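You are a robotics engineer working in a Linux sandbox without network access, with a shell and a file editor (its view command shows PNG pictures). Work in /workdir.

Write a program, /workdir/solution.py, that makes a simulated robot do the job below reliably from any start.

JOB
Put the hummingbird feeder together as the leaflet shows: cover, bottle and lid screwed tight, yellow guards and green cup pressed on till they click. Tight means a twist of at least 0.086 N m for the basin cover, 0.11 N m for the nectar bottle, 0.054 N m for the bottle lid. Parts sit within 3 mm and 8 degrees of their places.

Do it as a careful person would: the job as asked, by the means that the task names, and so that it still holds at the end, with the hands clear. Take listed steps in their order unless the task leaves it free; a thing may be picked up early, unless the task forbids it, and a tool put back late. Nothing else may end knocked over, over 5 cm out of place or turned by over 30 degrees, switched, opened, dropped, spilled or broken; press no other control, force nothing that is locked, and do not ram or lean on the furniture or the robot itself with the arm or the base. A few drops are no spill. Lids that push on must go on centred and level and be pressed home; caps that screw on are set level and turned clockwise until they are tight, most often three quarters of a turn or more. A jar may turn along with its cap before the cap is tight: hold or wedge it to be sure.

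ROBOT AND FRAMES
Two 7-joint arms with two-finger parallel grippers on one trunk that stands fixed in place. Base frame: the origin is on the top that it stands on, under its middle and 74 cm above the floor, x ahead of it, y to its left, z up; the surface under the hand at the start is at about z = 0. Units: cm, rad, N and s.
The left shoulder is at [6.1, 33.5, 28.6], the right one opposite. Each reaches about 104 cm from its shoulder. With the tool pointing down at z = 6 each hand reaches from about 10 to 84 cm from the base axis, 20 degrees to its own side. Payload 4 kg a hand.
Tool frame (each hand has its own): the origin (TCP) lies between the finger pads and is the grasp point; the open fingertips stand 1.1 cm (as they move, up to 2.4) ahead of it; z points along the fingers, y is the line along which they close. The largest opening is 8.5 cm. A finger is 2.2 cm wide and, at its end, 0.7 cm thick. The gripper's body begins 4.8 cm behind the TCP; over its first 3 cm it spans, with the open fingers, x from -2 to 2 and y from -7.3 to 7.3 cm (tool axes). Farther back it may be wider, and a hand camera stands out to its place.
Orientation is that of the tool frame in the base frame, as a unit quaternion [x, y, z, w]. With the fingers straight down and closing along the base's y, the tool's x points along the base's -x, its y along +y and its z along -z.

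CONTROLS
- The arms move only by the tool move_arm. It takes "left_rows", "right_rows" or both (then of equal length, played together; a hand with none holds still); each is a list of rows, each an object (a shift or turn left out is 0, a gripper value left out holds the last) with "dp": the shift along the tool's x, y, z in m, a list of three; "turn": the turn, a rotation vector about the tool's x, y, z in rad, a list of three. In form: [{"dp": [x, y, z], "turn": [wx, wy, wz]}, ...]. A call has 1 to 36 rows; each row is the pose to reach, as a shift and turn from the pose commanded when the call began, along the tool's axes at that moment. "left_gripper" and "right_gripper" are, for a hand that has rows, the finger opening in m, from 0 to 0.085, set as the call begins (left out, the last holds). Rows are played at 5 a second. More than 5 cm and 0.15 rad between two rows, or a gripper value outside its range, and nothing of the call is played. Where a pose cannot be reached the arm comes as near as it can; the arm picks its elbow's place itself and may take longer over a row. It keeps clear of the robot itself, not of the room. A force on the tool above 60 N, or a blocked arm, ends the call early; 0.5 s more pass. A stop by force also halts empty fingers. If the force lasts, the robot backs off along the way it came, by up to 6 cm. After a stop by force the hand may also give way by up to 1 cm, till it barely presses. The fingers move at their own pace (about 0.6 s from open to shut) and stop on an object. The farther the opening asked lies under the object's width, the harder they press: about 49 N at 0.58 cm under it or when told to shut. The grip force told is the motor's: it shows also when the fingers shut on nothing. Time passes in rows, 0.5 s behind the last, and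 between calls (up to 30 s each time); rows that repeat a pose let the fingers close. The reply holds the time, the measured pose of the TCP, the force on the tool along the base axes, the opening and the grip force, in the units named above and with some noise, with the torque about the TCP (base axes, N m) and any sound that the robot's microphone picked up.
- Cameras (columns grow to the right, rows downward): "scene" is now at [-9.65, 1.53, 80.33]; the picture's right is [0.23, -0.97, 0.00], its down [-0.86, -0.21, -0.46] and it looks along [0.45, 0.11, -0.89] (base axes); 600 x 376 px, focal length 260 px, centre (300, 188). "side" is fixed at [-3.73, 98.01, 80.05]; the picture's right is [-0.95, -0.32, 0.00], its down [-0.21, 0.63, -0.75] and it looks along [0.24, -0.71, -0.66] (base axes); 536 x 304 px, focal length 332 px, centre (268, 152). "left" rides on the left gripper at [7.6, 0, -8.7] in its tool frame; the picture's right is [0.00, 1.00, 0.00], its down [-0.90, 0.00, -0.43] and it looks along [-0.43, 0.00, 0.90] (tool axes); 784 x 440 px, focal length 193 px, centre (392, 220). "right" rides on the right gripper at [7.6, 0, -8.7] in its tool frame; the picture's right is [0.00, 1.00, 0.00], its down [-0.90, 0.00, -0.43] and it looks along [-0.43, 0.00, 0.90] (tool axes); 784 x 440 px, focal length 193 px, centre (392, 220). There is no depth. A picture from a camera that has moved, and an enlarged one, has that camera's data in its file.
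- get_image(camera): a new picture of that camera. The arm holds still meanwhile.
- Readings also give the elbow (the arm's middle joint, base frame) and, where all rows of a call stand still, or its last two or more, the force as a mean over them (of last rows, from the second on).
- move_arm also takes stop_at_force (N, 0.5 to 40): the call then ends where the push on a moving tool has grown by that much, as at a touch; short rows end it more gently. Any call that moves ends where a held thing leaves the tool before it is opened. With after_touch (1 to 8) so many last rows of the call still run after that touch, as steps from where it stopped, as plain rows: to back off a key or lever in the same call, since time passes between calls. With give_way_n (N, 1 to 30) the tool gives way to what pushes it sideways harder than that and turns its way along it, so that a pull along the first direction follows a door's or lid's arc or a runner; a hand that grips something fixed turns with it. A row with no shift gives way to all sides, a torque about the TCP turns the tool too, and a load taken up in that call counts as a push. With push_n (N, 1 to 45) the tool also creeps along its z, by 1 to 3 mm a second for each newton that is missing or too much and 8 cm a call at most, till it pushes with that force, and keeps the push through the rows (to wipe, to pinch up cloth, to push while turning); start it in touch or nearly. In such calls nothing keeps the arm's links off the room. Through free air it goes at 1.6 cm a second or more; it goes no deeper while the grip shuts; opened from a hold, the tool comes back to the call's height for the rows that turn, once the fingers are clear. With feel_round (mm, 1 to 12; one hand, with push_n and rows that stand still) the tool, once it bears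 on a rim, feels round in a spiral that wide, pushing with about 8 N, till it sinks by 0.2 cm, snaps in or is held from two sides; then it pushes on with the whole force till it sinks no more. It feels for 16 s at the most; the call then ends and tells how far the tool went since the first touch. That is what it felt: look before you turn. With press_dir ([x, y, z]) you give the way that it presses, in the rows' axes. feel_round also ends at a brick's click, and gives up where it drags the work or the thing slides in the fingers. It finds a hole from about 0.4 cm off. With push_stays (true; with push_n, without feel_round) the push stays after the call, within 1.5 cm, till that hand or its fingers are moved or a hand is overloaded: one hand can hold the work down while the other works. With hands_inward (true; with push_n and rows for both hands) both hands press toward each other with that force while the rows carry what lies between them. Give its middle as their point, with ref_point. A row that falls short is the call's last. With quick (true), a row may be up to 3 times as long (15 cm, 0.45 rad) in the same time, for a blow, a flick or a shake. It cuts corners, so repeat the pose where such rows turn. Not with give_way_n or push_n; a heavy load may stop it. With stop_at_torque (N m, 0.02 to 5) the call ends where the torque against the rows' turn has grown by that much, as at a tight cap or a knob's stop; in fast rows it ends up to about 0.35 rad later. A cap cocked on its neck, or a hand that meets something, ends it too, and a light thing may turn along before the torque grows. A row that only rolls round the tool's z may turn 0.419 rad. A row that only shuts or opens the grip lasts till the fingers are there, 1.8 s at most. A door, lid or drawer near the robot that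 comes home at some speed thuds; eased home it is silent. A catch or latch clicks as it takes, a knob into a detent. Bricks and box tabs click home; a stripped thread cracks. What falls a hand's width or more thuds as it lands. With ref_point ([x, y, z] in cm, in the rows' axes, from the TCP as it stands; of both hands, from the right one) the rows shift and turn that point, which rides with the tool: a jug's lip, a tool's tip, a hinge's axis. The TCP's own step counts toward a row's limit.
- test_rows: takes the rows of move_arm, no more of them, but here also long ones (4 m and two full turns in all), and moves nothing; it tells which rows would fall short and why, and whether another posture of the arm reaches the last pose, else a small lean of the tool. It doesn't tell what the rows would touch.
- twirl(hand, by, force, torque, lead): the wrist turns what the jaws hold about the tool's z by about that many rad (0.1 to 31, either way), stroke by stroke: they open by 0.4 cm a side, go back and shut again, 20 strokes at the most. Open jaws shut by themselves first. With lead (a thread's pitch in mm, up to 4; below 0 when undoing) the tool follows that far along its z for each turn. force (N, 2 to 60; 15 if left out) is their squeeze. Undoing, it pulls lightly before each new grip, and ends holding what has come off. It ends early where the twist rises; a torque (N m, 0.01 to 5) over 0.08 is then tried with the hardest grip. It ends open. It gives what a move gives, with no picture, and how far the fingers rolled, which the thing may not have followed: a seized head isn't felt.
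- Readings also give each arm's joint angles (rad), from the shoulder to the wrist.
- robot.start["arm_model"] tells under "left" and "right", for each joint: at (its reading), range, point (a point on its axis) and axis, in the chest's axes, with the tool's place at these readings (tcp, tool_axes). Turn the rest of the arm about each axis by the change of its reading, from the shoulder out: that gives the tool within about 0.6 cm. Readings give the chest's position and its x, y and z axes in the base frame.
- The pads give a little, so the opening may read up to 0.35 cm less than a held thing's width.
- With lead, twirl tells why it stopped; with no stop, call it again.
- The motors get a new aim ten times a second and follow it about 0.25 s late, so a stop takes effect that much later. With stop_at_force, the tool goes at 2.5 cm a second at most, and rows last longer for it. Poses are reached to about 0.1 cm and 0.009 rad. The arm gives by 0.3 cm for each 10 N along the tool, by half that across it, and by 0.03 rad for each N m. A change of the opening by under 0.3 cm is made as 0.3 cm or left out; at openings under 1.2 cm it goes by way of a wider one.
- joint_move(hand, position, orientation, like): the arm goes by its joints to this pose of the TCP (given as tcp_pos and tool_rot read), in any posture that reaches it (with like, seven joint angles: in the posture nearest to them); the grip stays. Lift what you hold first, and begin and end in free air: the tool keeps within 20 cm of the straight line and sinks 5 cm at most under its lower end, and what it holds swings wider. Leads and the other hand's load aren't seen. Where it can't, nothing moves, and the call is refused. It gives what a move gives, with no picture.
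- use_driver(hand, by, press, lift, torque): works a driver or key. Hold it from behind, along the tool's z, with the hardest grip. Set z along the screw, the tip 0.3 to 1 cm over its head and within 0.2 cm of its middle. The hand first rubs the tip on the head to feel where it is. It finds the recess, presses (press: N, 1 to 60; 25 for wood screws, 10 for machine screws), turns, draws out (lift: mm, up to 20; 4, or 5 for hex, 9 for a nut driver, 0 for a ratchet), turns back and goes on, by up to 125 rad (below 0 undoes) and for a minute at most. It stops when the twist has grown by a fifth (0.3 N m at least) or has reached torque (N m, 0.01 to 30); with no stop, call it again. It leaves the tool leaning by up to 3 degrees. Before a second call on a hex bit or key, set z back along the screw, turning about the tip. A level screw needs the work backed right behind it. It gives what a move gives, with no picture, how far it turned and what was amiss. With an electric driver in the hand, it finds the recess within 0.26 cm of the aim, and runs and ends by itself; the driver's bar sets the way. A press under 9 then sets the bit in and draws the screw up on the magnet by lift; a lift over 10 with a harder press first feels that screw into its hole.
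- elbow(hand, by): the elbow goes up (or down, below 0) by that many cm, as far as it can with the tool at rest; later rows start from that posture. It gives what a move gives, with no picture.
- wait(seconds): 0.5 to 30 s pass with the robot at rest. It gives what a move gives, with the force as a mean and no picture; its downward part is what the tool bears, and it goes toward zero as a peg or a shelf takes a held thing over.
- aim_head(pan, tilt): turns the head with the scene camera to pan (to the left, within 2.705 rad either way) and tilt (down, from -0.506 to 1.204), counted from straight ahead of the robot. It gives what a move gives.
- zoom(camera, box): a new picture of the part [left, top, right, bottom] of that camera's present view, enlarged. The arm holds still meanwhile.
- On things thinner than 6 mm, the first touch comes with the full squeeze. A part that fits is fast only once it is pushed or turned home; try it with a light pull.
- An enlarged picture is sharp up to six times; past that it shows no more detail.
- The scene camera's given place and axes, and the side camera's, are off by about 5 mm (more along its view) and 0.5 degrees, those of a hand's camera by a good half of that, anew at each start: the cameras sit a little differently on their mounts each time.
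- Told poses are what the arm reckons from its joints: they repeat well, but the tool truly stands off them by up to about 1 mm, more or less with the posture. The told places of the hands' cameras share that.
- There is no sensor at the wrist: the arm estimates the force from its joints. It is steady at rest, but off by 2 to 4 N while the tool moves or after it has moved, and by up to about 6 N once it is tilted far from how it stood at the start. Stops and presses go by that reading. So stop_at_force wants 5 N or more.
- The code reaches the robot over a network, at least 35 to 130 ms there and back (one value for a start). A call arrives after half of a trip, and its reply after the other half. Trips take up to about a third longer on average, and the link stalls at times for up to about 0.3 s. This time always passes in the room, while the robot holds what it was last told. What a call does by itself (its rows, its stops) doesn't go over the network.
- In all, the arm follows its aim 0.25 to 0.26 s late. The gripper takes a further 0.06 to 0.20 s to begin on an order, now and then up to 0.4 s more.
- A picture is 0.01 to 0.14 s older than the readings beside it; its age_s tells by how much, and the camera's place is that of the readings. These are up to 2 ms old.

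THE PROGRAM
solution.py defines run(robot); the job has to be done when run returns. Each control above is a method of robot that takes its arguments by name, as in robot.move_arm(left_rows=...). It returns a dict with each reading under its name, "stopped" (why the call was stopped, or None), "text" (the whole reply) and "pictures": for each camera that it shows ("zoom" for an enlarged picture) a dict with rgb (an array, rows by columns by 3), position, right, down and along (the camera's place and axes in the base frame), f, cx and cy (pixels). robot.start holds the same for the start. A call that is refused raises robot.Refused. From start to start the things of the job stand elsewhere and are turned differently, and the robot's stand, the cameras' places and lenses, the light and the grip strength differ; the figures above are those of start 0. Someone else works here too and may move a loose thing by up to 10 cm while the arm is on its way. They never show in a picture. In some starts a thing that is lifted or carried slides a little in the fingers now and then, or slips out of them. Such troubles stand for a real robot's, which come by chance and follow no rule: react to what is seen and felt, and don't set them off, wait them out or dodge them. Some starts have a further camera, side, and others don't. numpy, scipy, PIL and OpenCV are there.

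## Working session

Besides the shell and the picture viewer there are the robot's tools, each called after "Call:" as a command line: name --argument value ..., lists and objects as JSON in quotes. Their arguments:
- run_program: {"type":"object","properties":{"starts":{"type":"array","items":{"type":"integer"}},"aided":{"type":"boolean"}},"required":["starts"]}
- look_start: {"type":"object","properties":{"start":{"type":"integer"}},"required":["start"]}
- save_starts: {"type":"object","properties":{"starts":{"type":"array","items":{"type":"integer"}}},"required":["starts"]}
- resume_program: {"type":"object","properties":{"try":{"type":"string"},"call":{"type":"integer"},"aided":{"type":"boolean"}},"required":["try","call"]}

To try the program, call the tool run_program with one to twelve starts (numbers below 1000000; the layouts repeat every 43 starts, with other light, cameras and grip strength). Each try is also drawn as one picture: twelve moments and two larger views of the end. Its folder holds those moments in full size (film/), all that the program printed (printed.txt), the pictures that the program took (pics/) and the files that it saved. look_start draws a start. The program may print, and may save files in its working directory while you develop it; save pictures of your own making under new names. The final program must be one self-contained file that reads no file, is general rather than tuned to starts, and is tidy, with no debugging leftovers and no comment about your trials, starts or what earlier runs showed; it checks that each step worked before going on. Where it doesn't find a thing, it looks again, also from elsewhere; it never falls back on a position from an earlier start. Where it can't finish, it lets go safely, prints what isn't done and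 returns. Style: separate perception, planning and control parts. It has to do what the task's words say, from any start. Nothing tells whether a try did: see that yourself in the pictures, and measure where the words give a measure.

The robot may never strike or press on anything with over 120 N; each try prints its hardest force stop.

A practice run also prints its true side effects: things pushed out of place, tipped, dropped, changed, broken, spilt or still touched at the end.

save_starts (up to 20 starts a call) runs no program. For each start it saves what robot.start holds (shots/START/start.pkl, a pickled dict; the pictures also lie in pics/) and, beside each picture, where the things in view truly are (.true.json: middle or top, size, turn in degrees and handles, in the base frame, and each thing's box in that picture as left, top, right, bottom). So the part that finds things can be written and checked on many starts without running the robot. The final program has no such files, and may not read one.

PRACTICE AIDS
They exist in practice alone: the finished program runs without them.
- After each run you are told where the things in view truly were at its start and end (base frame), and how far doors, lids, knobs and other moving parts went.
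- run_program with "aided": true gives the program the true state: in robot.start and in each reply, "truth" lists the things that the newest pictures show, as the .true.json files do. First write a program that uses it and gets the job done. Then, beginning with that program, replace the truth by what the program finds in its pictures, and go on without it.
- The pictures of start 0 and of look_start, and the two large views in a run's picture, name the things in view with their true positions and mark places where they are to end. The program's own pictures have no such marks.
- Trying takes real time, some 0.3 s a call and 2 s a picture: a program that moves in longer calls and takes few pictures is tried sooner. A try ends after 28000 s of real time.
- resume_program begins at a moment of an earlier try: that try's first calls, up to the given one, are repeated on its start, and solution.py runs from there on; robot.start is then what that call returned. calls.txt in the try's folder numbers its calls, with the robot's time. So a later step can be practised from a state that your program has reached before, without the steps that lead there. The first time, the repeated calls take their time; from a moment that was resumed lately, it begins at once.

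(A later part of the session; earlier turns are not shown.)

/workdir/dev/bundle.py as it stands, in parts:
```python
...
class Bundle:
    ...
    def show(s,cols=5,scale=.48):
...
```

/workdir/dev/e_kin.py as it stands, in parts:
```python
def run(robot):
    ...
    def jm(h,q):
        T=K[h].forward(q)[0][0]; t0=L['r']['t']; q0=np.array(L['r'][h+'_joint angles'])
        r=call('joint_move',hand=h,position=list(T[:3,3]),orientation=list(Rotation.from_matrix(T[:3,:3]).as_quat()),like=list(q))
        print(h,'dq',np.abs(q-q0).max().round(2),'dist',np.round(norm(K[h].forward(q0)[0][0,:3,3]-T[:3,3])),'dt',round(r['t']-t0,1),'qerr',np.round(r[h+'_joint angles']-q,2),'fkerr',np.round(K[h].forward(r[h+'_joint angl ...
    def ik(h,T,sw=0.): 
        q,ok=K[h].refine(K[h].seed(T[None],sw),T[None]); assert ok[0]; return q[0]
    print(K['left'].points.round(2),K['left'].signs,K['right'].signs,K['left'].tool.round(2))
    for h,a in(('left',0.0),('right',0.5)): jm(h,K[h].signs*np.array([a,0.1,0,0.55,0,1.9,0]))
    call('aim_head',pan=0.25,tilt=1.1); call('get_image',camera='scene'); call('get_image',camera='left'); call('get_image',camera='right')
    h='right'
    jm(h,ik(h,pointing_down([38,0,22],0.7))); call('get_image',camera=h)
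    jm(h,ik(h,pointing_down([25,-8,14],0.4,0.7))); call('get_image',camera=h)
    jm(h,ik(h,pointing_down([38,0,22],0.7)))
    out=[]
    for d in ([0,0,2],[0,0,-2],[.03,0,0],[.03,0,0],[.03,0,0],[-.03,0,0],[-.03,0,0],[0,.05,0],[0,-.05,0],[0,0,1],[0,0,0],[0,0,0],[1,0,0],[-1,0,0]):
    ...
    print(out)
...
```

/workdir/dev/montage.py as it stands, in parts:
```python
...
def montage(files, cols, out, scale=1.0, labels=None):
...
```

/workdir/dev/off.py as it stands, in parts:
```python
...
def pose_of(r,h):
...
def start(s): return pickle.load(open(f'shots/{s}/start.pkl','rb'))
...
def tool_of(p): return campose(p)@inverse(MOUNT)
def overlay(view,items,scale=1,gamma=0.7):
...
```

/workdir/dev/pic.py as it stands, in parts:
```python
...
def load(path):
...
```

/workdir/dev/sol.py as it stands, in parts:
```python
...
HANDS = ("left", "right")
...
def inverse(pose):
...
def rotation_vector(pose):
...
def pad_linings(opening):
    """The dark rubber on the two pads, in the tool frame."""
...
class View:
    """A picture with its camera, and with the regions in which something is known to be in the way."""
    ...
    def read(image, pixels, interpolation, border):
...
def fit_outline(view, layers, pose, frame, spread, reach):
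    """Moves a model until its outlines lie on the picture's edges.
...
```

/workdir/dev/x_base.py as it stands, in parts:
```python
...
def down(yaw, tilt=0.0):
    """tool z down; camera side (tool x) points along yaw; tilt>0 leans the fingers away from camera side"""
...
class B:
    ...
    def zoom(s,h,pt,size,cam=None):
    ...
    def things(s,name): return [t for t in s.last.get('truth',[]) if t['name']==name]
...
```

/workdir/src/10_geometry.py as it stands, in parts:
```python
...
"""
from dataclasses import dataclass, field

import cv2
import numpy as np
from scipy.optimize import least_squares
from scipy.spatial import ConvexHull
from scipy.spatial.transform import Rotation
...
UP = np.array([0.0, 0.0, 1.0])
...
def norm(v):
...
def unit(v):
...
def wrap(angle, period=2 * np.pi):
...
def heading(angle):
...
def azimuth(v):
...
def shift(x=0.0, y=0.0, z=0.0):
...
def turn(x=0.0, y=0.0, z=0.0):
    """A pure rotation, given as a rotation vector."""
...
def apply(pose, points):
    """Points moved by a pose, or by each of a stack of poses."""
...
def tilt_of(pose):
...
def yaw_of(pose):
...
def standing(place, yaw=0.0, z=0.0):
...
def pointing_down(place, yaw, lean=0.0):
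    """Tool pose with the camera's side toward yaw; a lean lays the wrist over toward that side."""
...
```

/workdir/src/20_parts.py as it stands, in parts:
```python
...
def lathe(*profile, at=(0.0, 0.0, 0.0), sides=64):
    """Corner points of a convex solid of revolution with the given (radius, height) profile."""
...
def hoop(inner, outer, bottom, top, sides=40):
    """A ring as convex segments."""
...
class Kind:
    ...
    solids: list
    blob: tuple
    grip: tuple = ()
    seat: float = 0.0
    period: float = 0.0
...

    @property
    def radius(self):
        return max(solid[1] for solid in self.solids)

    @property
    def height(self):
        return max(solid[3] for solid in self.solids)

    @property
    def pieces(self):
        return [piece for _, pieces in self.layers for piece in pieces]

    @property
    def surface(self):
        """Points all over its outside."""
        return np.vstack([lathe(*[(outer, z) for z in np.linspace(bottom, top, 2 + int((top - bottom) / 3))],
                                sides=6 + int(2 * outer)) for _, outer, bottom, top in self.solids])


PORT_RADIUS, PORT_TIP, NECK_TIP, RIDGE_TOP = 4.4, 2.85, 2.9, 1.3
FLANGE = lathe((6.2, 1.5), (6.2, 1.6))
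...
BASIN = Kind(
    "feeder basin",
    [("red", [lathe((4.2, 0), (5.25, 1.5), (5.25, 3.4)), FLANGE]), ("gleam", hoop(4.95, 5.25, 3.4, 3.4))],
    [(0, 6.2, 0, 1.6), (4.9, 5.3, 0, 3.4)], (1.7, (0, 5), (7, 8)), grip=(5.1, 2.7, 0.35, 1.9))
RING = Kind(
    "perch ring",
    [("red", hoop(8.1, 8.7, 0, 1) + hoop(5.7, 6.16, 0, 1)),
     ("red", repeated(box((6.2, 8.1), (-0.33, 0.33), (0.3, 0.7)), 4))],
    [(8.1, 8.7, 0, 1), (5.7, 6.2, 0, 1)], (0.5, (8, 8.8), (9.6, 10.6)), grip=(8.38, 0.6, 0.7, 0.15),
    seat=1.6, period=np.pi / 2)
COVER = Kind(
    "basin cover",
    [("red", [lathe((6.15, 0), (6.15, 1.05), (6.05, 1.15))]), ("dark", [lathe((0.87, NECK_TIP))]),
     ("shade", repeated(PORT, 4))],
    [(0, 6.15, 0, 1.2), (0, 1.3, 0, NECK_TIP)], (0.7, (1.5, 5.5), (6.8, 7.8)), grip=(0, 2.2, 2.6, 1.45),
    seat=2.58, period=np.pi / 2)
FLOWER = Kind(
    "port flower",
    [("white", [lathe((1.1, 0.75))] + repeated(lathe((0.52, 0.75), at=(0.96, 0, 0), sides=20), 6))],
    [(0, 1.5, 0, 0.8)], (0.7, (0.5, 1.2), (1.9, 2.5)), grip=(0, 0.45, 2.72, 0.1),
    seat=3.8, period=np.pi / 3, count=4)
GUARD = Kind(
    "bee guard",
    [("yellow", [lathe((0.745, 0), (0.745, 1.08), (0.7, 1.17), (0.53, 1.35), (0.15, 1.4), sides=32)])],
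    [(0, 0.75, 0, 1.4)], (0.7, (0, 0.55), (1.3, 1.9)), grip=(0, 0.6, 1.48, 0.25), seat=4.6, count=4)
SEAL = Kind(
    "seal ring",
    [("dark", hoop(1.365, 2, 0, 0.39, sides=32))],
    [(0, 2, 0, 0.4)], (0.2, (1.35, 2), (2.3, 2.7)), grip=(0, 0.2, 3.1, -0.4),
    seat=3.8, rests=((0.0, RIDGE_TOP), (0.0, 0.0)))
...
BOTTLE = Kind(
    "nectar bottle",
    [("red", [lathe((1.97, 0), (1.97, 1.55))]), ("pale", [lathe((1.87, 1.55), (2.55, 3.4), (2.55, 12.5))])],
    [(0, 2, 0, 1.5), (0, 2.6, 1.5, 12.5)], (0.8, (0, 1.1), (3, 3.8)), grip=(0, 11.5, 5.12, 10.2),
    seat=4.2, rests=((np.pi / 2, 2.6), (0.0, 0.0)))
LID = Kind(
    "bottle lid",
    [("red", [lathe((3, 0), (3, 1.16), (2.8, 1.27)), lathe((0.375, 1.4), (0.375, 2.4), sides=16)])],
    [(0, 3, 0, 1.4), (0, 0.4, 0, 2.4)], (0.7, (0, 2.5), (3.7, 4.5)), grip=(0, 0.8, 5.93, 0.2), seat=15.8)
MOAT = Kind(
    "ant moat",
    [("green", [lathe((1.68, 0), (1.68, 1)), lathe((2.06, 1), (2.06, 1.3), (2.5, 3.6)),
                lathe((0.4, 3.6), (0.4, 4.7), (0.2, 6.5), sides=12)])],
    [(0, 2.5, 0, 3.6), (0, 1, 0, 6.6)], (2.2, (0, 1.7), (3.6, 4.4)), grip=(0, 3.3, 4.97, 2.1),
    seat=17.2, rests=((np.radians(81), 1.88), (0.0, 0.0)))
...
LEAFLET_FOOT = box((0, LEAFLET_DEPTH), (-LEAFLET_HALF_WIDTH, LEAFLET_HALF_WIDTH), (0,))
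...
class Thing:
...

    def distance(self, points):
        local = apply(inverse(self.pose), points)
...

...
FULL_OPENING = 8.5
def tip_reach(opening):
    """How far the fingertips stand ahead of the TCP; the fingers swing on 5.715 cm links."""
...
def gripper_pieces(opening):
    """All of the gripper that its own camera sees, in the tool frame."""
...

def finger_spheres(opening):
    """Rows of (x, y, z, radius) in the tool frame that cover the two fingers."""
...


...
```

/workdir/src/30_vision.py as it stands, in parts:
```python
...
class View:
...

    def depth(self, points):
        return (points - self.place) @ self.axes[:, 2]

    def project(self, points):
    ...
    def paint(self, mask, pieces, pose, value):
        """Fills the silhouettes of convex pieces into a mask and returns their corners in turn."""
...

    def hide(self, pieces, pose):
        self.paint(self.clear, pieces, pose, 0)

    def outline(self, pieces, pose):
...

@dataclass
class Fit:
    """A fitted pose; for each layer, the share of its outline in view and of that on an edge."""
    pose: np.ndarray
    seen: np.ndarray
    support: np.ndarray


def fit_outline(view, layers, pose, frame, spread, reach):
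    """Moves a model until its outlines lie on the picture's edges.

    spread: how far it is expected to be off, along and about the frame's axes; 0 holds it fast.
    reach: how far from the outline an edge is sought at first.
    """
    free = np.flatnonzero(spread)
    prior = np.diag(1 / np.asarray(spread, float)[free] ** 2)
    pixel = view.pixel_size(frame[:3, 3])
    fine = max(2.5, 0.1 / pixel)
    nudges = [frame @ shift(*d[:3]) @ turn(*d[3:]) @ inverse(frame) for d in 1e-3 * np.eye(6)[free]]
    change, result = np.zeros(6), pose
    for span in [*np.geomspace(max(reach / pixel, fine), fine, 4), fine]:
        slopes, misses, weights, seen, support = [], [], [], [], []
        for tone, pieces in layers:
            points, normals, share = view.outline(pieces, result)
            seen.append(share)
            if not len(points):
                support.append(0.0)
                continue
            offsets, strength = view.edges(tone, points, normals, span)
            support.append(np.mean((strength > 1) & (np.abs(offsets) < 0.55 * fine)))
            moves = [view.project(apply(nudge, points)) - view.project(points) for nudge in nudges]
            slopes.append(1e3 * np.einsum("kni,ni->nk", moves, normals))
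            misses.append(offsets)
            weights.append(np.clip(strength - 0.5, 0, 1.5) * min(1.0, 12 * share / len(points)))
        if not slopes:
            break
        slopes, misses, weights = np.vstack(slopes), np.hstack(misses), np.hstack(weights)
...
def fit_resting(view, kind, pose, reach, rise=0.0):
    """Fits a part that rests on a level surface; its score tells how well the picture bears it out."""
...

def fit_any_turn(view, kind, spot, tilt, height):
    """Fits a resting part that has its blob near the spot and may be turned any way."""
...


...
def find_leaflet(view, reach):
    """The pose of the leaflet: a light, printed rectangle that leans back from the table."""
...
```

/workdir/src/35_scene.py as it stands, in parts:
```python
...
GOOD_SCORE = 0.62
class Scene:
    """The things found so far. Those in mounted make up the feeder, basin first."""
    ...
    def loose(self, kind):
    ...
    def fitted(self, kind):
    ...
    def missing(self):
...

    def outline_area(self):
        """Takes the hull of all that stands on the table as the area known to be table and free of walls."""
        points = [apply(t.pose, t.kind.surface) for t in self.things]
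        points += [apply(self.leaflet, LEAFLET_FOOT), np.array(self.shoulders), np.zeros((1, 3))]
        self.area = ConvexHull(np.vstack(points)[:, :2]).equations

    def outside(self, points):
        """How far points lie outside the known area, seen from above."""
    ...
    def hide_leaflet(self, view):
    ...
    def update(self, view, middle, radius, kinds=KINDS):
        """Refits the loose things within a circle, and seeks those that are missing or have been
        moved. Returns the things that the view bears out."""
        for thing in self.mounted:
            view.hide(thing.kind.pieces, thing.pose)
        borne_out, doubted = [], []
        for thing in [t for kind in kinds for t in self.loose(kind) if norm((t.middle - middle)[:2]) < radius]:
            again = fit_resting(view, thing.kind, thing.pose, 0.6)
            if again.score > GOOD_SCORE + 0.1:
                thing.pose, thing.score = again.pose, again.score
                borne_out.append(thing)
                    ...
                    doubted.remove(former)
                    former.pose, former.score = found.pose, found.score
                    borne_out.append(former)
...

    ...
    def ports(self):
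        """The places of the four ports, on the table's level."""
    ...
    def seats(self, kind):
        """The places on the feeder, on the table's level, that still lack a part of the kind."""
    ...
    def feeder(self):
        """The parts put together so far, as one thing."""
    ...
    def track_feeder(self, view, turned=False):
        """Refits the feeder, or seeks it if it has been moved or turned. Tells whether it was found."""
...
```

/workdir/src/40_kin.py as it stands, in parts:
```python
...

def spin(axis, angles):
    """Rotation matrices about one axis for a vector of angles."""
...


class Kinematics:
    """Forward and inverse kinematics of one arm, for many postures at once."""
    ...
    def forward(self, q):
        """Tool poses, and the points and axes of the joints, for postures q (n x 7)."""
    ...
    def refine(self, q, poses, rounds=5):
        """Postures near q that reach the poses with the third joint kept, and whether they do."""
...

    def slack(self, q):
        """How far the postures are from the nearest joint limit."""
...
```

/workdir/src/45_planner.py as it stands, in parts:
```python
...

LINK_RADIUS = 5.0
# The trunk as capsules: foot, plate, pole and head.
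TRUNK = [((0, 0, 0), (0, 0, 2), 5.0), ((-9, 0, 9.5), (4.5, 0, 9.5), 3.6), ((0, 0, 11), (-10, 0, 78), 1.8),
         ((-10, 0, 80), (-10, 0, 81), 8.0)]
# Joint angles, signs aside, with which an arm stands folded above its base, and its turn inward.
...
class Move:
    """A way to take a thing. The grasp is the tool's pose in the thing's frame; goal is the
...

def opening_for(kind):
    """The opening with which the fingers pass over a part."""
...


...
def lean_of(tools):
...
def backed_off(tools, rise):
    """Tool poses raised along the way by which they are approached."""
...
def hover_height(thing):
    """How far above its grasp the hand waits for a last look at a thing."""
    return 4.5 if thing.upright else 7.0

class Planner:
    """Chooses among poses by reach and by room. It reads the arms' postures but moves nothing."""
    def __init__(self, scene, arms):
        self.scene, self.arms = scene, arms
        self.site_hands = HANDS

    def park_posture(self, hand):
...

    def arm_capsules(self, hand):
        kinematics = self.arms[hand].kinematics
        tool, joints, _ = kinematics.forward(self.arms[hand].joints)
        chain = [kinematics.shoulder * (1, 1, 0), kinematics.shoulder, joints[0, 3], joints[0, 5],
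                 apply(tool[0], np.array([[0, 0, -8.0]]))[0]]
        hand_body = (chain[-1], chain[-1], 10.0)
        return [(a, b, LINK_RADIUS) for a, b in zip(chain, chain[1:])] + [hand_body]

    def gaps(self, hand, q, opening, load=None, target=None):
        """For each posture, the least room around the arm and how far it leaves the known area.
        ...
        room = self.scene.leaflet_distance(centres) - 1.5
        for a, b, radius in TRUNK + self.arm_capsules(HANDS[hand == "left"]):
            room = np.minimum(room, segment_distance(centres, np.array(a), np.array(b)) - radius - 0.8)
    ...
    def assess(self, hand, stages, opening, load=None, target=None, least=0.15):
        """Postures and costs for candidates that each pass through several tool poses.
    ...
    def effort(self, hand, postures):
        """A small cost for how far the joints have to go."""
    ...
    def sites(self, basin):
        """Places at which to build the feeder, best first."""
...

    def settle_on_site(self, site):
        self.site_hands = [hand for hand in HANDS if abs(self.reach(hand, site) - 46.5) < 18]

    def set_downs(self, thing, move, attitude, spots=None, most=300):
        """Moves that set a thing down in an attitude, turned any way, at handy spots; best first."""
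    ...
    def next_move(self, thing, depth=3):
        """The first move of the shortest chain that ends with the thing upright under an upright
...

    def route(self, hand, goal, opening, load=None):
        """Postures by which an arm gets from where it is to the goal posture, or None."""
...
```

View /workdir/view/m.png

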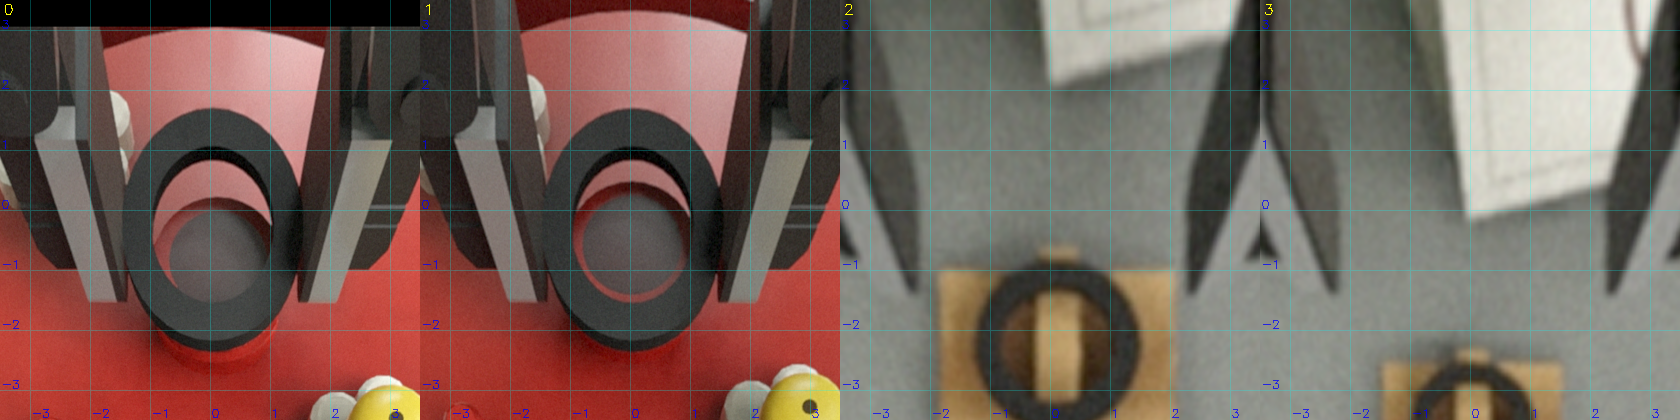

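```bash
cd /workdir && cat > /tmp/cal.py <<'E'
import sys; sys.path.insert(0,'dev')
from off import *
ims=[]
print(open('runs/042_start0/printed.txt').read()[:1500])
for f in sorted(glob.glob('runs/042_start0/pics/*zoom.png')):
    p=load(f); T=tool_of(p); v=View(p)
    best=None
    for w in (8.5,6,5,4,3,2,1.5):
        fit=fit_outline(v,[('dark',pad_linings(w))],T,T,(0.4,0.4,0.4,0,0,0.01),0.45)
        if best is None or fit.support[0]>best[1].support[0]: best=(w,fit)
    w,fit=best; C=inverse(T)@fit.pose
    print(f,p['f'],w,C[:3,3].round(3),rotation_vector(C).round(4),fit.support,fit.seen)
    ims.append(overlay(v,[([('dark',pad_linings(w))],fit.pose)]))
montage(ims,2,'view/m.png',0.9)
for s in (0,1,2,3,4,5,24,41):
  st=start(s)
  for h in HANDS:
    v=View(st['pictures'][h]); T=pose_of(st,h)
    fit=fit_outline(v,[('dark',pad_linings(st[h+'_grip_width']))],T,T,(0.4,0.4,0.4,0,0,0.01),0.45); C=inverse(T)@fit.pose
    print(s,h,C[:3,3].round(3),rotation_vector(C).round(4),fit.support.round(2))
E
python3 /tmp/cal.py
```

```text
q [ 0.63  0.69  0.    1.28 -0.29  1.59 -0.58]
q [ 0.37  0.64  0.    1.66 -0.51  1.61 -0.48]
q [ 0.42  0.15  0.    2.3  -0.    0.69  2.72]
q [-0.33  0.22  0.    2.38 -1.    1.24  2.6 ]
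(array([30.03, 22.02, 14.99]), array([[-0.999998, -0.002   ,  0.      ],
       [-0.002   ,  0.999998,  0.      ],
       [-0.      ,  0.      , -1.      ]]))
q [ 0.42  0.15  0.    2.3  -0.    0.69  1.15]
(array([29.96, 21.97, 15.  ]), array([[-0.00282985, -0.999995  ,  0.00141242],
       [-0.999995  ,  0.00282785, -0.00141642],
       [ 0.00141242, -0.00141642, -0.999998  ]]))
left 8.51
left 4.99
left 2.0
right 8.51
right 4.99
right 2.0

runs/042_start0/pics/011_zoom.png 413.4 2 [ 0.158 -0.365 -0.073] [ 0.     -0.     -0.0001] [0.12096774] [0.98412698]
runs/042_start0/pics/014_zoom.png 530.9 3 [-0.042  0.017 -0.021] [ 0. -0.  0.] [0.16666667] [0.52380952]
runs/042_start0/pics/019_zoom.png 454.1 8.5 [-0.  0.  0.] [ 0.  0. -0.] [0.] [0.]
runs/042_start0/pics/022_zoom.png 456.5 8.5 [0. 0. 0.] [-0.  0.  0.] [0.] [0.]
runs/042_start0/pics/024_zoom.png 456.5 8.5 [0. 0. 0.] [ 0. -0.  0.] [0.] [0.]
runs/042_start0/pics/026_zoom.png 530.7 8.5 [-0.056  0.043  0.382] [ 0.      0.     -0.0025] [0.93650794] [1.]
runs/042_start0/pics/029_zoom.png 530.7 5 [-0.072  0.043  0.386] [-0.      0.     -0.0016] [0.92857143] [1.]
runs/042_start0/pics/031_zoom.png 530.7 2 [-0.103  0.041  0.414] [-0.     -0.     -0.0012] [0.92857143] [1.]
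runs/042_start0/pics/033_zoom.png 530.7 8.5 [0.153 0.261 0.159] [ 0.    -0.    -0.002] [0.96825397] [1.]
runs/042_start0/pics/036_zoom.png 530.7 5 [0.15  0.263 0.157] [ 0.     -0.     -0.0008] [0.99206349] [1.]
runs/042_start0/pics/038_zoom.png 530.7 2 [0.132 0.263 0.18 ] [-0.      0.     -0.0001] [1.] [1.]
0 left [-0.017  0.116  0.329] [0.     0.     0.0019] [0.84]
0 right [0.05 0.31 0.17] [ 0.     0.    -0.001] [0.92]
1 left [-0.225 -0.129  0.568] [ 0.     -0.     -0.0028] [0.94]
1 right [-0.413  0.06   0.442] [ 0.      0.     -0.0015] [0.97]
2 left [-0.092 -0.134 -0.14 ] [ 0.     -0.     -0.0002] [0.95]
2 right [0.122 0.08  0.049] [0.     0.     0.0005] [0.94]
3 left [ 0.031 -0.044  0.355] [0.     0.     0.0001] [0.94]
3 right [ 0.031 -0.113 -0.173] [-0.      0.      0.0004] [0.92]
4 left [ 0.071 -0.002  0.219] [0.     0.     0.0003] [0.9]
4 right [-0.221 -0.459 -0.386] [ 0.     -0.      0.0012] [0.71]
5 left [ 0.031  0.203 -0.14 ] [0.     0.     0.0002] [0.95]
5 right [-0.213 -0.242  0.269] [ 0.      0.     -0.0003] [0.65]
24 left [ 0.392 -0.033 -0.332] [0.     0.     0.0025] [0.94]
24 right [-0.125 -0.034 -0.203] [ 0.      0.     -0.0004] [0.98]
41 left [0.067 0.021 0.312] [-0.      0.     -0.0006] [0.93]
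41 right [0.262 0.179 0.085] [ 0.      0.     -0.0005] [0.79]
```

View /workdir/view/m.png

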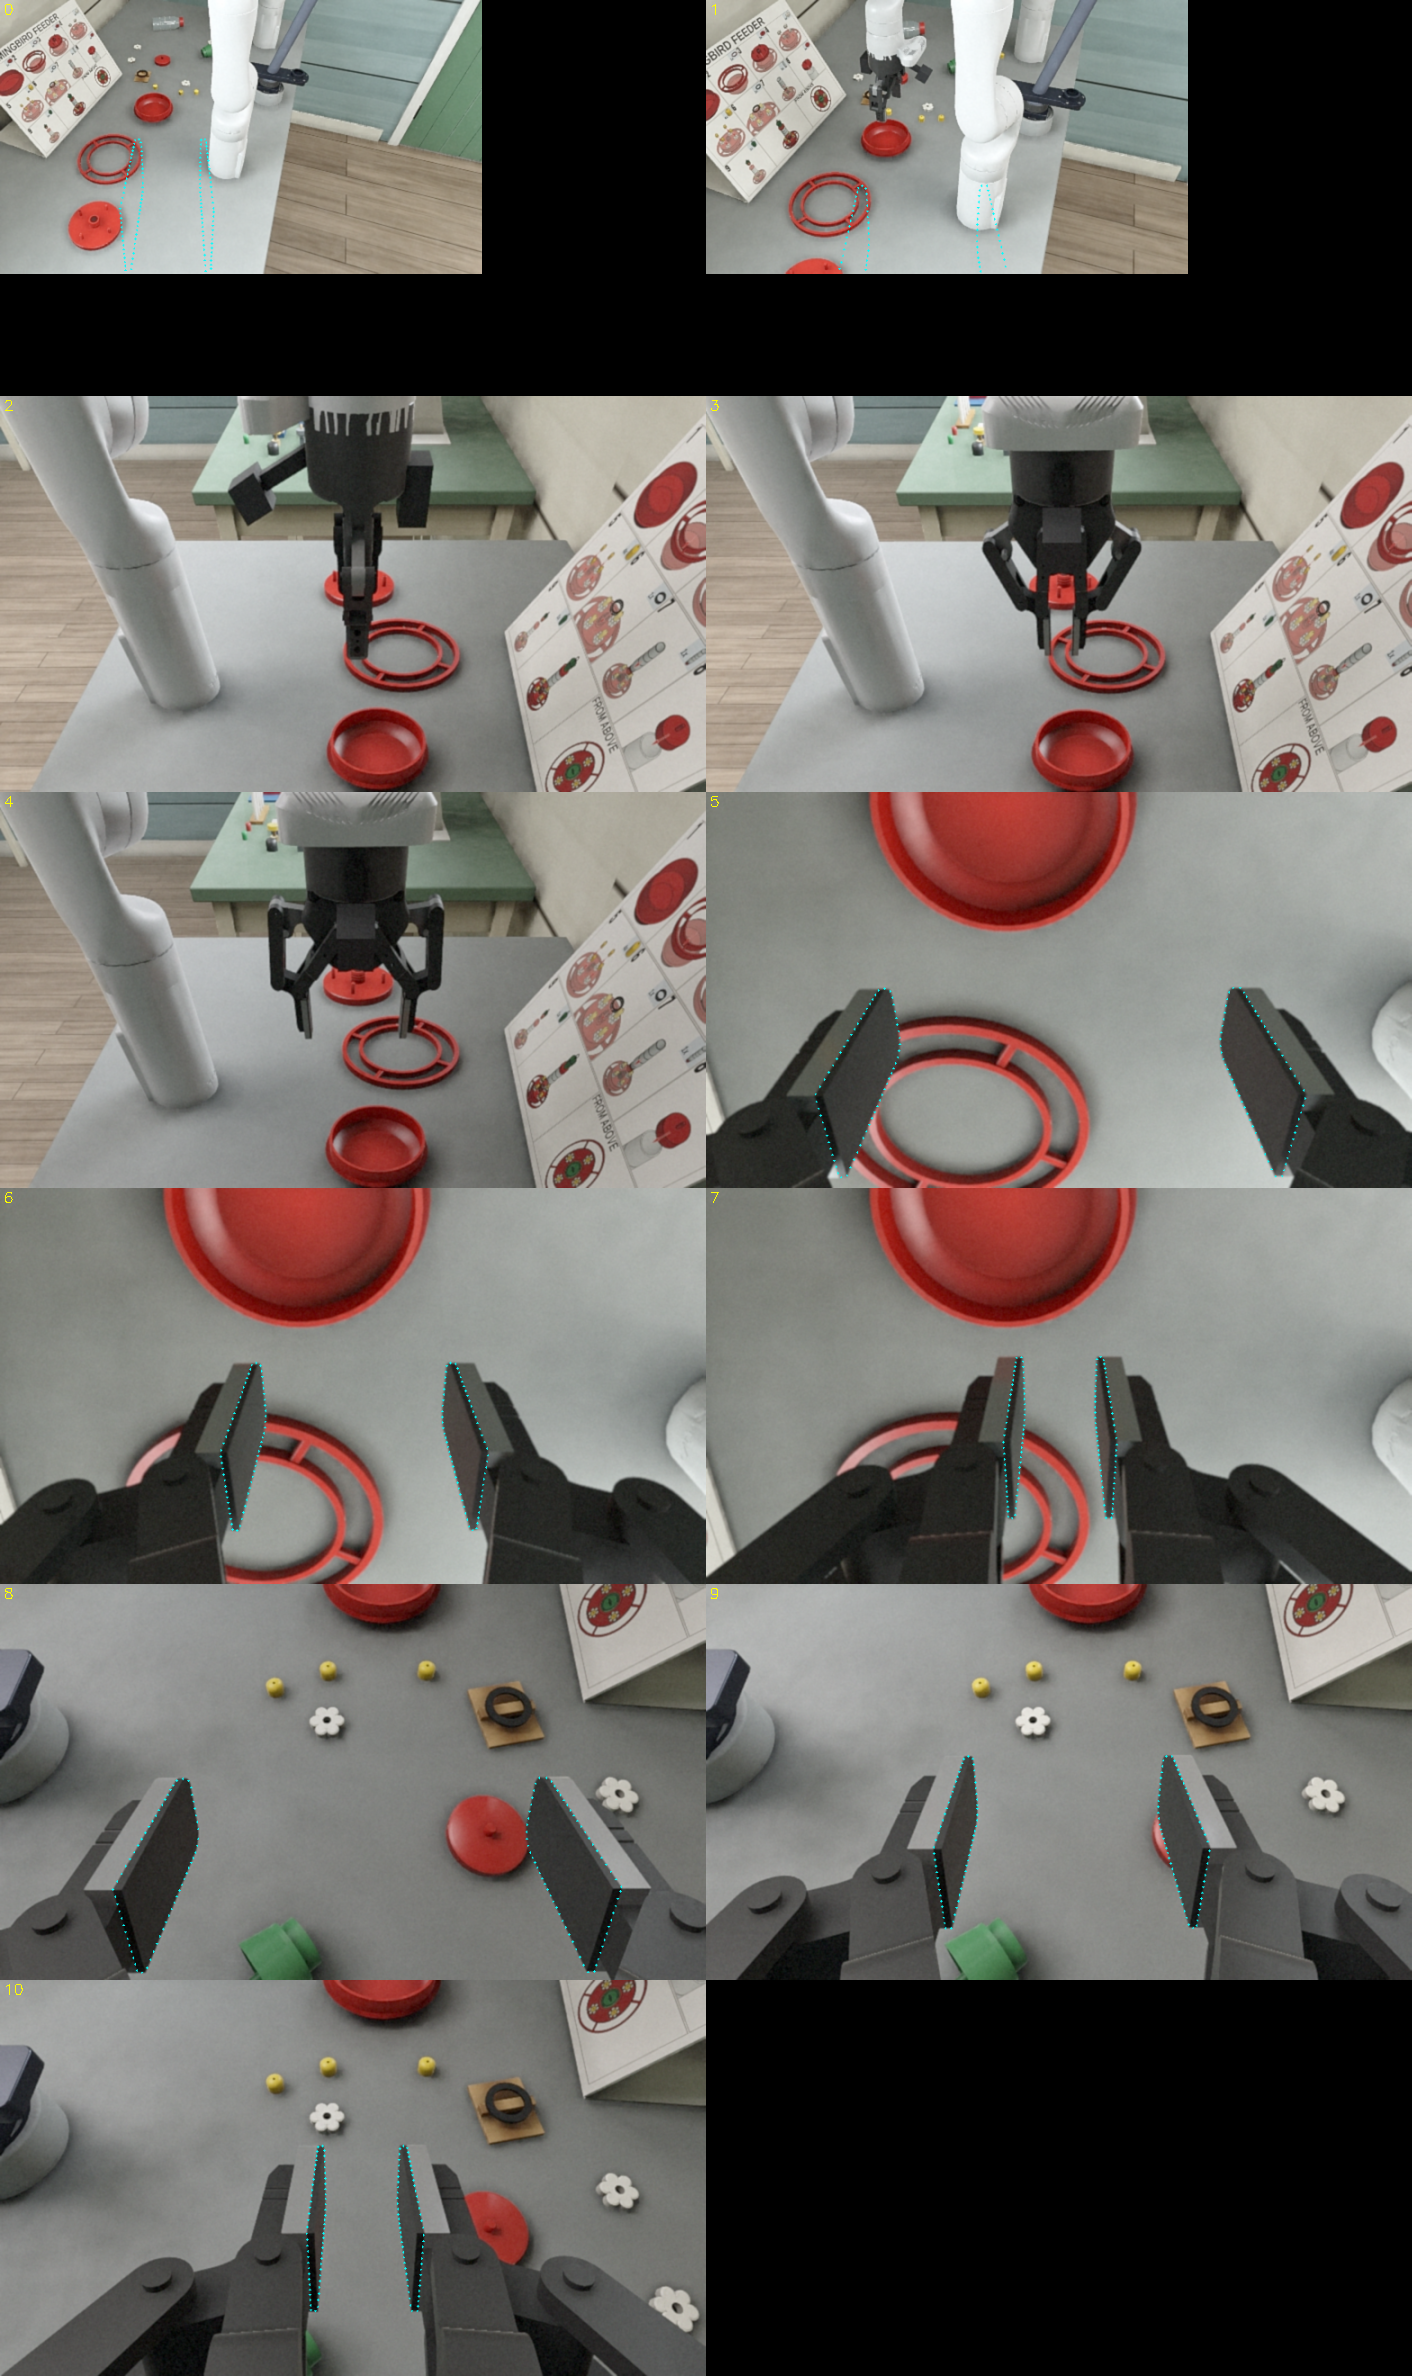

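```bash
cd /workdir && python3 - <<'E'
import re
def sub(f,a,b,n=1):
    s=open(f).read(); assert s.count(a)>=1,(f,a); open(f,'w').write(s.replace(a,b) if n==0 else s.replace(a,b,n))
sub('src/10_geometry.py','from dataclasses import dataclass, field\n','from dataclasses import dataclass\n')
sub('src/10_geometry.py','from scipy.optimize import least_squares\n','')
sub('src/20_parts.py','''    def distance(self, points):''','''    def move_to(self, pose):
        """Takes on a new pose, in that one of its equal-looking turns which is nearest to the old."""
        if self.upright and tilt_of(pose) < 0.3:
            change = wrap(yaw_of(pose) - yaw_of(self.pose))
            kept = wrap(change, self.kind.period) if self.kind.period else 0.0
            pose = pose @ turn(z=kept - change)
        self.pose = pose

    def distance(self, points):''')
sub('src/20_parts.py','''    @property
    def surface(self):''','''    @property
    def hulls(self):
        """Convex pieces that enclose it."""
        return [piece for inner, outer, bottom, top in self.solids
                for piece in (hoop(inner, outer, bottom, top) if inner else [lathe((outer, bottom), (outer, top))])]

    @property
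    def surface(self):''')
sub('src/20_parts.py','''def finger_spheres(opening):''','''def capsule_piece(a, b, radius):
    ball = lathe(*[(radius * np.cos(up), radius * np.sin(up)) for up in np.radians([-80, -40, 0, 40, 80])], sides=10)
    return np.vstack([ball + a, ball + b])


def finger_spheres(opening):''')
sub('src/30_vision.py','''    def depth(self, points):''','''    def moved(self, pose):
        self.place, self.axes = pose[:3, :3] @ self.place + pose[:3, 3], pose[:3, :3] @ self.axes
        return self

    def without(self, things, margin=0.0):
        """The same view with some more things in the way."""
        other = copy(self)
        other.clear = self.clear.copy()
        for thing in things:
            other.hide(thing.kind.hulls, thing.pose, margin)
        return other

    def depth(self, points):''')
sub('src/30_vision.py','''    def hide(self, pieces, pose):
        self.paint(self.clear, pieces, pose, 0)
''','''    def hide(self, pieces, pose=np.eye(4), margin=0.0):
        """Marks the pieces as being in the way, with a margin in rad around them."""
        mask = np.zeros_like(self.clear)
        self.paint(mask, pieces, pose, 1)
        self.clear[cv2.dilate(mask, np.ones((1 + 2 * int(margin * self.focal),) * 2)) > 0] = 0
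''')
sub('src/10_geometry.py','from dataclasses import dataclass\n','from copy import copy\nfrom dataclasses import dataclass\n')
sub('src/30_vision.py','''def fit_any_turn(''','''def fit_held(view, kind, tool, grasp, opening):
    """Fits a part between the fingers; grasp is the tool's pose in the part's frame, as far as known."""
    layers, pose = kind.layers, tool @ inverse(grasp)
    if kind is SEAL:
        squeeze = inverse(pose) @ tool @ np.diag([1, opening / (2 * kind.radius), 1, 1]) @ inverse(tool) @ pose
        layers = [(tone, [apply(squeeze, piece) for piece in pieces]) for tone, pieces in layers]
    size = max(kind.radius, kind.height / 2)
    spread = (0.3, 0.04, 0.06, 0.003 * size, 0.008 * size, 0.02 * bool(kind.period))
    fit = fit_outline(view, layers, pose, tool @ shift(z=tip_reach(opening) - 0.6), spread, 0.5)
    return Thing(kind, fit.pose, float(fit.support[0] * min(1, fit.seen[0] / 0.25)))


def fit_pads(view, tool, opening):
    """How far the fingers show off the tool's pose, in the tool frame; None if they don't show clearly."""
    pose = tool
    for reach in (0.8, 0.3):
        fit = fit_outline(view, [("dark", pad_linings(opening))], pose, tool, (0.5, 0.5, 0.5, 0, 0, 0.005), reach)
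        pose = fit.pose
    return inverse(tool) @ pose if fit.support[0] > 0.8 else None


def fit_any_turn(''')
sub('src/35_scene.py','''    def outline_area(self):
        """Takes the hull of all that stands on the table as the area known to be table and free of walls."""
        points = [apply(t.pose, t.kind.surface) for t in self.things]
        points += [apply(self.leaflet, LEAFLET_FOOT), np.array(self.shoulders), np.zeros((1, 3))]
        self.area''','''    def outline_area(self, *places):
        """Takes the hull of all that stands on the table as the area known to be table and free of walls."""
        points = [np.zeros(3), *self.shoulders, *places] + [apply(t.pose, t.kind.surface) for t in self.things]
        if self.leaflet is not None:
            points.append(apply(self.leaflet, LEAFLET_FOOT))
        self.area''')
sub('src/35_scene.py','''        for thing in self.mounted:
            view.hide(thing.kind.pieces, thing.pose)
''','''        view = view.without(self.mounted + [self.held] * bool(self.held), 0.015)
''')
sub('src/35_scene.py','former.pose, former.score = found.pose, found.score','former.move_to(found.pose)')
sub('src/35_scene.py','thing.pose, thing.score = again.pose, again.score','thing.pose = again.pose')
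sub('src/35_scene.py','''        for thing in self.mounted:
            thing.pose = found.pose @ inverse(feeder.pose) @ thing.pose
        return True
''','''        before = feeder.pose
        feeder.move_to(found.pose)
        self.carry_feeder(feeder.pose @ inverse(before))
        return True

    def carry_feeder(self, motion):
        for thing in self.mounted:
            thing.pose = motion @ thing.pose

    def track_ring(self, view):
        """Refits the perch ring round the basin. Tells by how much it has turned, or None if it doesn't show."""
        ring = self.fitted(RING)[0]
        others = [t for t in self.mounted if t.kind not in (BASIN, RING, FLOWER, GUARD)]
        view = view.without(others + [Thing(BASIN, self.mounted[0].pose)], 0.004)
        found = fit_any_turn(view, RING, ring.place, 0, RING.seat)
        if found.score < 0.3:
            return None
        before = yaw_of(ring.pose)
        ring.move_to(found.pose)
        return wrap(yaw_of(ring.pose) - before)
''')
sub('src/45_planner.py','''    def arm_capsules(self, hand):
        kinematics = self.arms[hand].kinematics
        tool, joints, _ = kinematics.forward(self.arms[hand].joints)
        chain = [kinematics.shoulder * (1, 1, 0), kinematics.shoulder, joints[0, 3], joints[0, 5],
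                 apply(tool[0], np.array([[0, 0, -8.0]]))[0]]
        hand_body = (chain[-1], chain[-1], 10.0)
        return [(a, b, LINK_RADIUS) for a, b in zip(chain, chain[1:])] + [hand_body]

''','')
sub('src/45_planner.py','''        for a, b, radius in TRUNK + self.arm_capsules(HANDS[hand == "left"]):''','''        for a, b, radius in TRUNK + self.parked[HANDS[hand == "left"]]:''')
sub('src/45_planner.py','''        self.site_hands = HANDS
''','''        self.parked = {hand: arms[hand].kinematics.capsules(self.park_posture(hand)) for hand in HANDS}
''')
sub('src/45_planner.py','''    def settle_on_site(self, site):
        self.site_hands = [hand for hand in HANDS if abs(self.reach(hand, site) - 46.5) < 18]
''','''    @property
    def site_hands(self):
        """The hands that can work on the feeder."""
        if not self.scene.mounted:
            return HANDS
        off = {hand: abs(self.reach(hand, self.scene.mounted[0].place) - 46.5) for hand in HANDS}
        return [hand for hand in HANDS if off[hand] <= max(18, min(off.values()))]

    def clear_basin(self, basin):
        """A move that brings the basin to a good site; it has no hand if the basin may stay."""
        takes = self.takes(basin, HANDS, upright_tool=True)
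        for site in self.sites(basin)[:25]:
            if norm((site - basin.place)[:2]) < 1:
                break
            moves = [move for hand in HANDS for take in [take for take in takes if take.hand == hand][:2]
                     for move in self.set_downs(basin, take, np.eye(4), site[None])]
            if moves:
                return min(moves, key=lambda move: move.cost)
        return None
''')
sub('src/45_planner.py','"""A move that brings the basin to a good site; it has no hand if the basin may stay."""','"""A move that brings the basin to a better site, or None."""')
sub('src/45_planner.py','LINK_RADIUS = 5.0\n','')
sub('src/40_kin.py','def spin(','LINK_RADIUS = 5.0\n\n\ndef spin(')
sub('src/40_kin.py','''    def slack(self, q):''','''    def capsules(self, q):
        """(End, end, radius) of the arm's base, upper arm, forearm, wrist and hand."""
        tool, joints, _ = self.forward(q)
        palm = tool[0, :3, 3] - 8 * tool[0, :3, 2]
        chain = [self.shoulder * (1, 1, 0), self.shoulder, joints[0, 3], joints[0, 5], palm]
        return [(a, b, LINK_RADIUS) for a, b in zip(chain, chain[1:])] + [(palm, palm, 10.0)]

    def slack(self, q):''')
sub('src/45_planner.py','''    def route(self''','''    def posture_for(self, hand, pose, opening, load=None):
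        """The best posture for a tool pose, or None."""
        postures, costs = self.assess(hand, [pose[None]], opening, load, least=-0.3)
        return postures[0] if np.isfinite(costs[0]) else None

    def delivery(self, hand, thing, grasp, seats, fitting, opening):
        """The tool's pose with the thing over one of the seats, at the table's level, or None."""
        kind, kinematics = thing.kind, self.arms[hand].kinematics
        middle = self.scene.mounted[0].place
        tools, extra = [], []
        for seat in seats:
            yaws = np.arange(24) * np.pi / 12
            if kind.count > 1:
                yaws = azimuth(middle - seat) + np.array([0, -0.3, 0.3, np.pi, np.pi - 0.3, np.pi + 0.3])
            elif kind is SEAL:
                yaws = azimuth(self.scene.ports()[0] - middle) + (np.arange(4) + 0.5) * np.pi / 2
            tools += [over_seat(seat, grasp, yaw) for yaw in yaws]
            extra += [0.6 * (1 - heading(yaw) @ unit((middle - seat) * (1, 1, 0))) * (kind.count > 1) for yaw in yaws]
        tools = np.array(tools)
        above = shift(z=fitting.rim + LOOK_GAP) @ tools
        stages = [above @ shift(x=-fitting.aside), above]
        postures, costs = self.assess(hand, stages, opening, apply(inverse(grasp), kind.surface))
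        seated, reached = kinematics.refine(postures, shift(z=kind.seat) @ tools)
        costs += np.where(reached & (kinematics.slack(seated) > 0.07), 0, np.inf) + extra + self.effort(hand, postures)
        if fitting.thread:
            costs += 1.5 * np.maximum(4.5 - kinematics.roll_room(seated, 1), 0)
        return tools[np.argmin(costs)] if np.isfinite(costs.min()) else None

    def route(self''')
sub('src/40_kin.py','''    def slack(self, q):''','''    def roll_room(self, q, way):
        """How far the last joint can roll the tool about its z, forward (1) or back (-1)."""
        way = way * self.signs[6] * np.sign(self.tool[2, 2])
        return self.limits[6, 1] - 0.2 - way * np.asarray(q)[..., 6]

    def slack(self, q):''')
sub('src/45_planner.py','''def opening_for(kind):''','''@dataclass
class Fitting:
    """How a part goes onto the feeder; heights are those of its underside.

    rim: where it first meets the feeder. landing: how low it gets once it has found its way.
    aside: how far it is held back so that the camera sees past it.
    feel: how widely it may feel round for its way, in mm. thread: the turn that screws it home.
    """
    rim: float
    landing: float
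    aside: float
    feel: float = 0.0
    thread: float = 0.0
    clicks: bool = False


FITTINGS = {
    RING: Fitting(3.4, 1.6, 0.0),
    COVER: Fitting(3.4, 2.97, 9.0, feel=3, thread=2 * np.pi),
    FLOWER: Fitting(5.4, 3.8, 2.2, feel=4),
    GUARD: Fitting(5.4, 4.7, 1.5, feel=2, clicks=True),
    SEAL: Fitting(5.5, 3.8, 4.0),
    BOTTLE: Fitting(5.5, 5.0, 12.0, feel=2, thread=4 * np.pi),
    LID: Fitting(16.7, 16.1, 6.0, thread=2 * np.pi),
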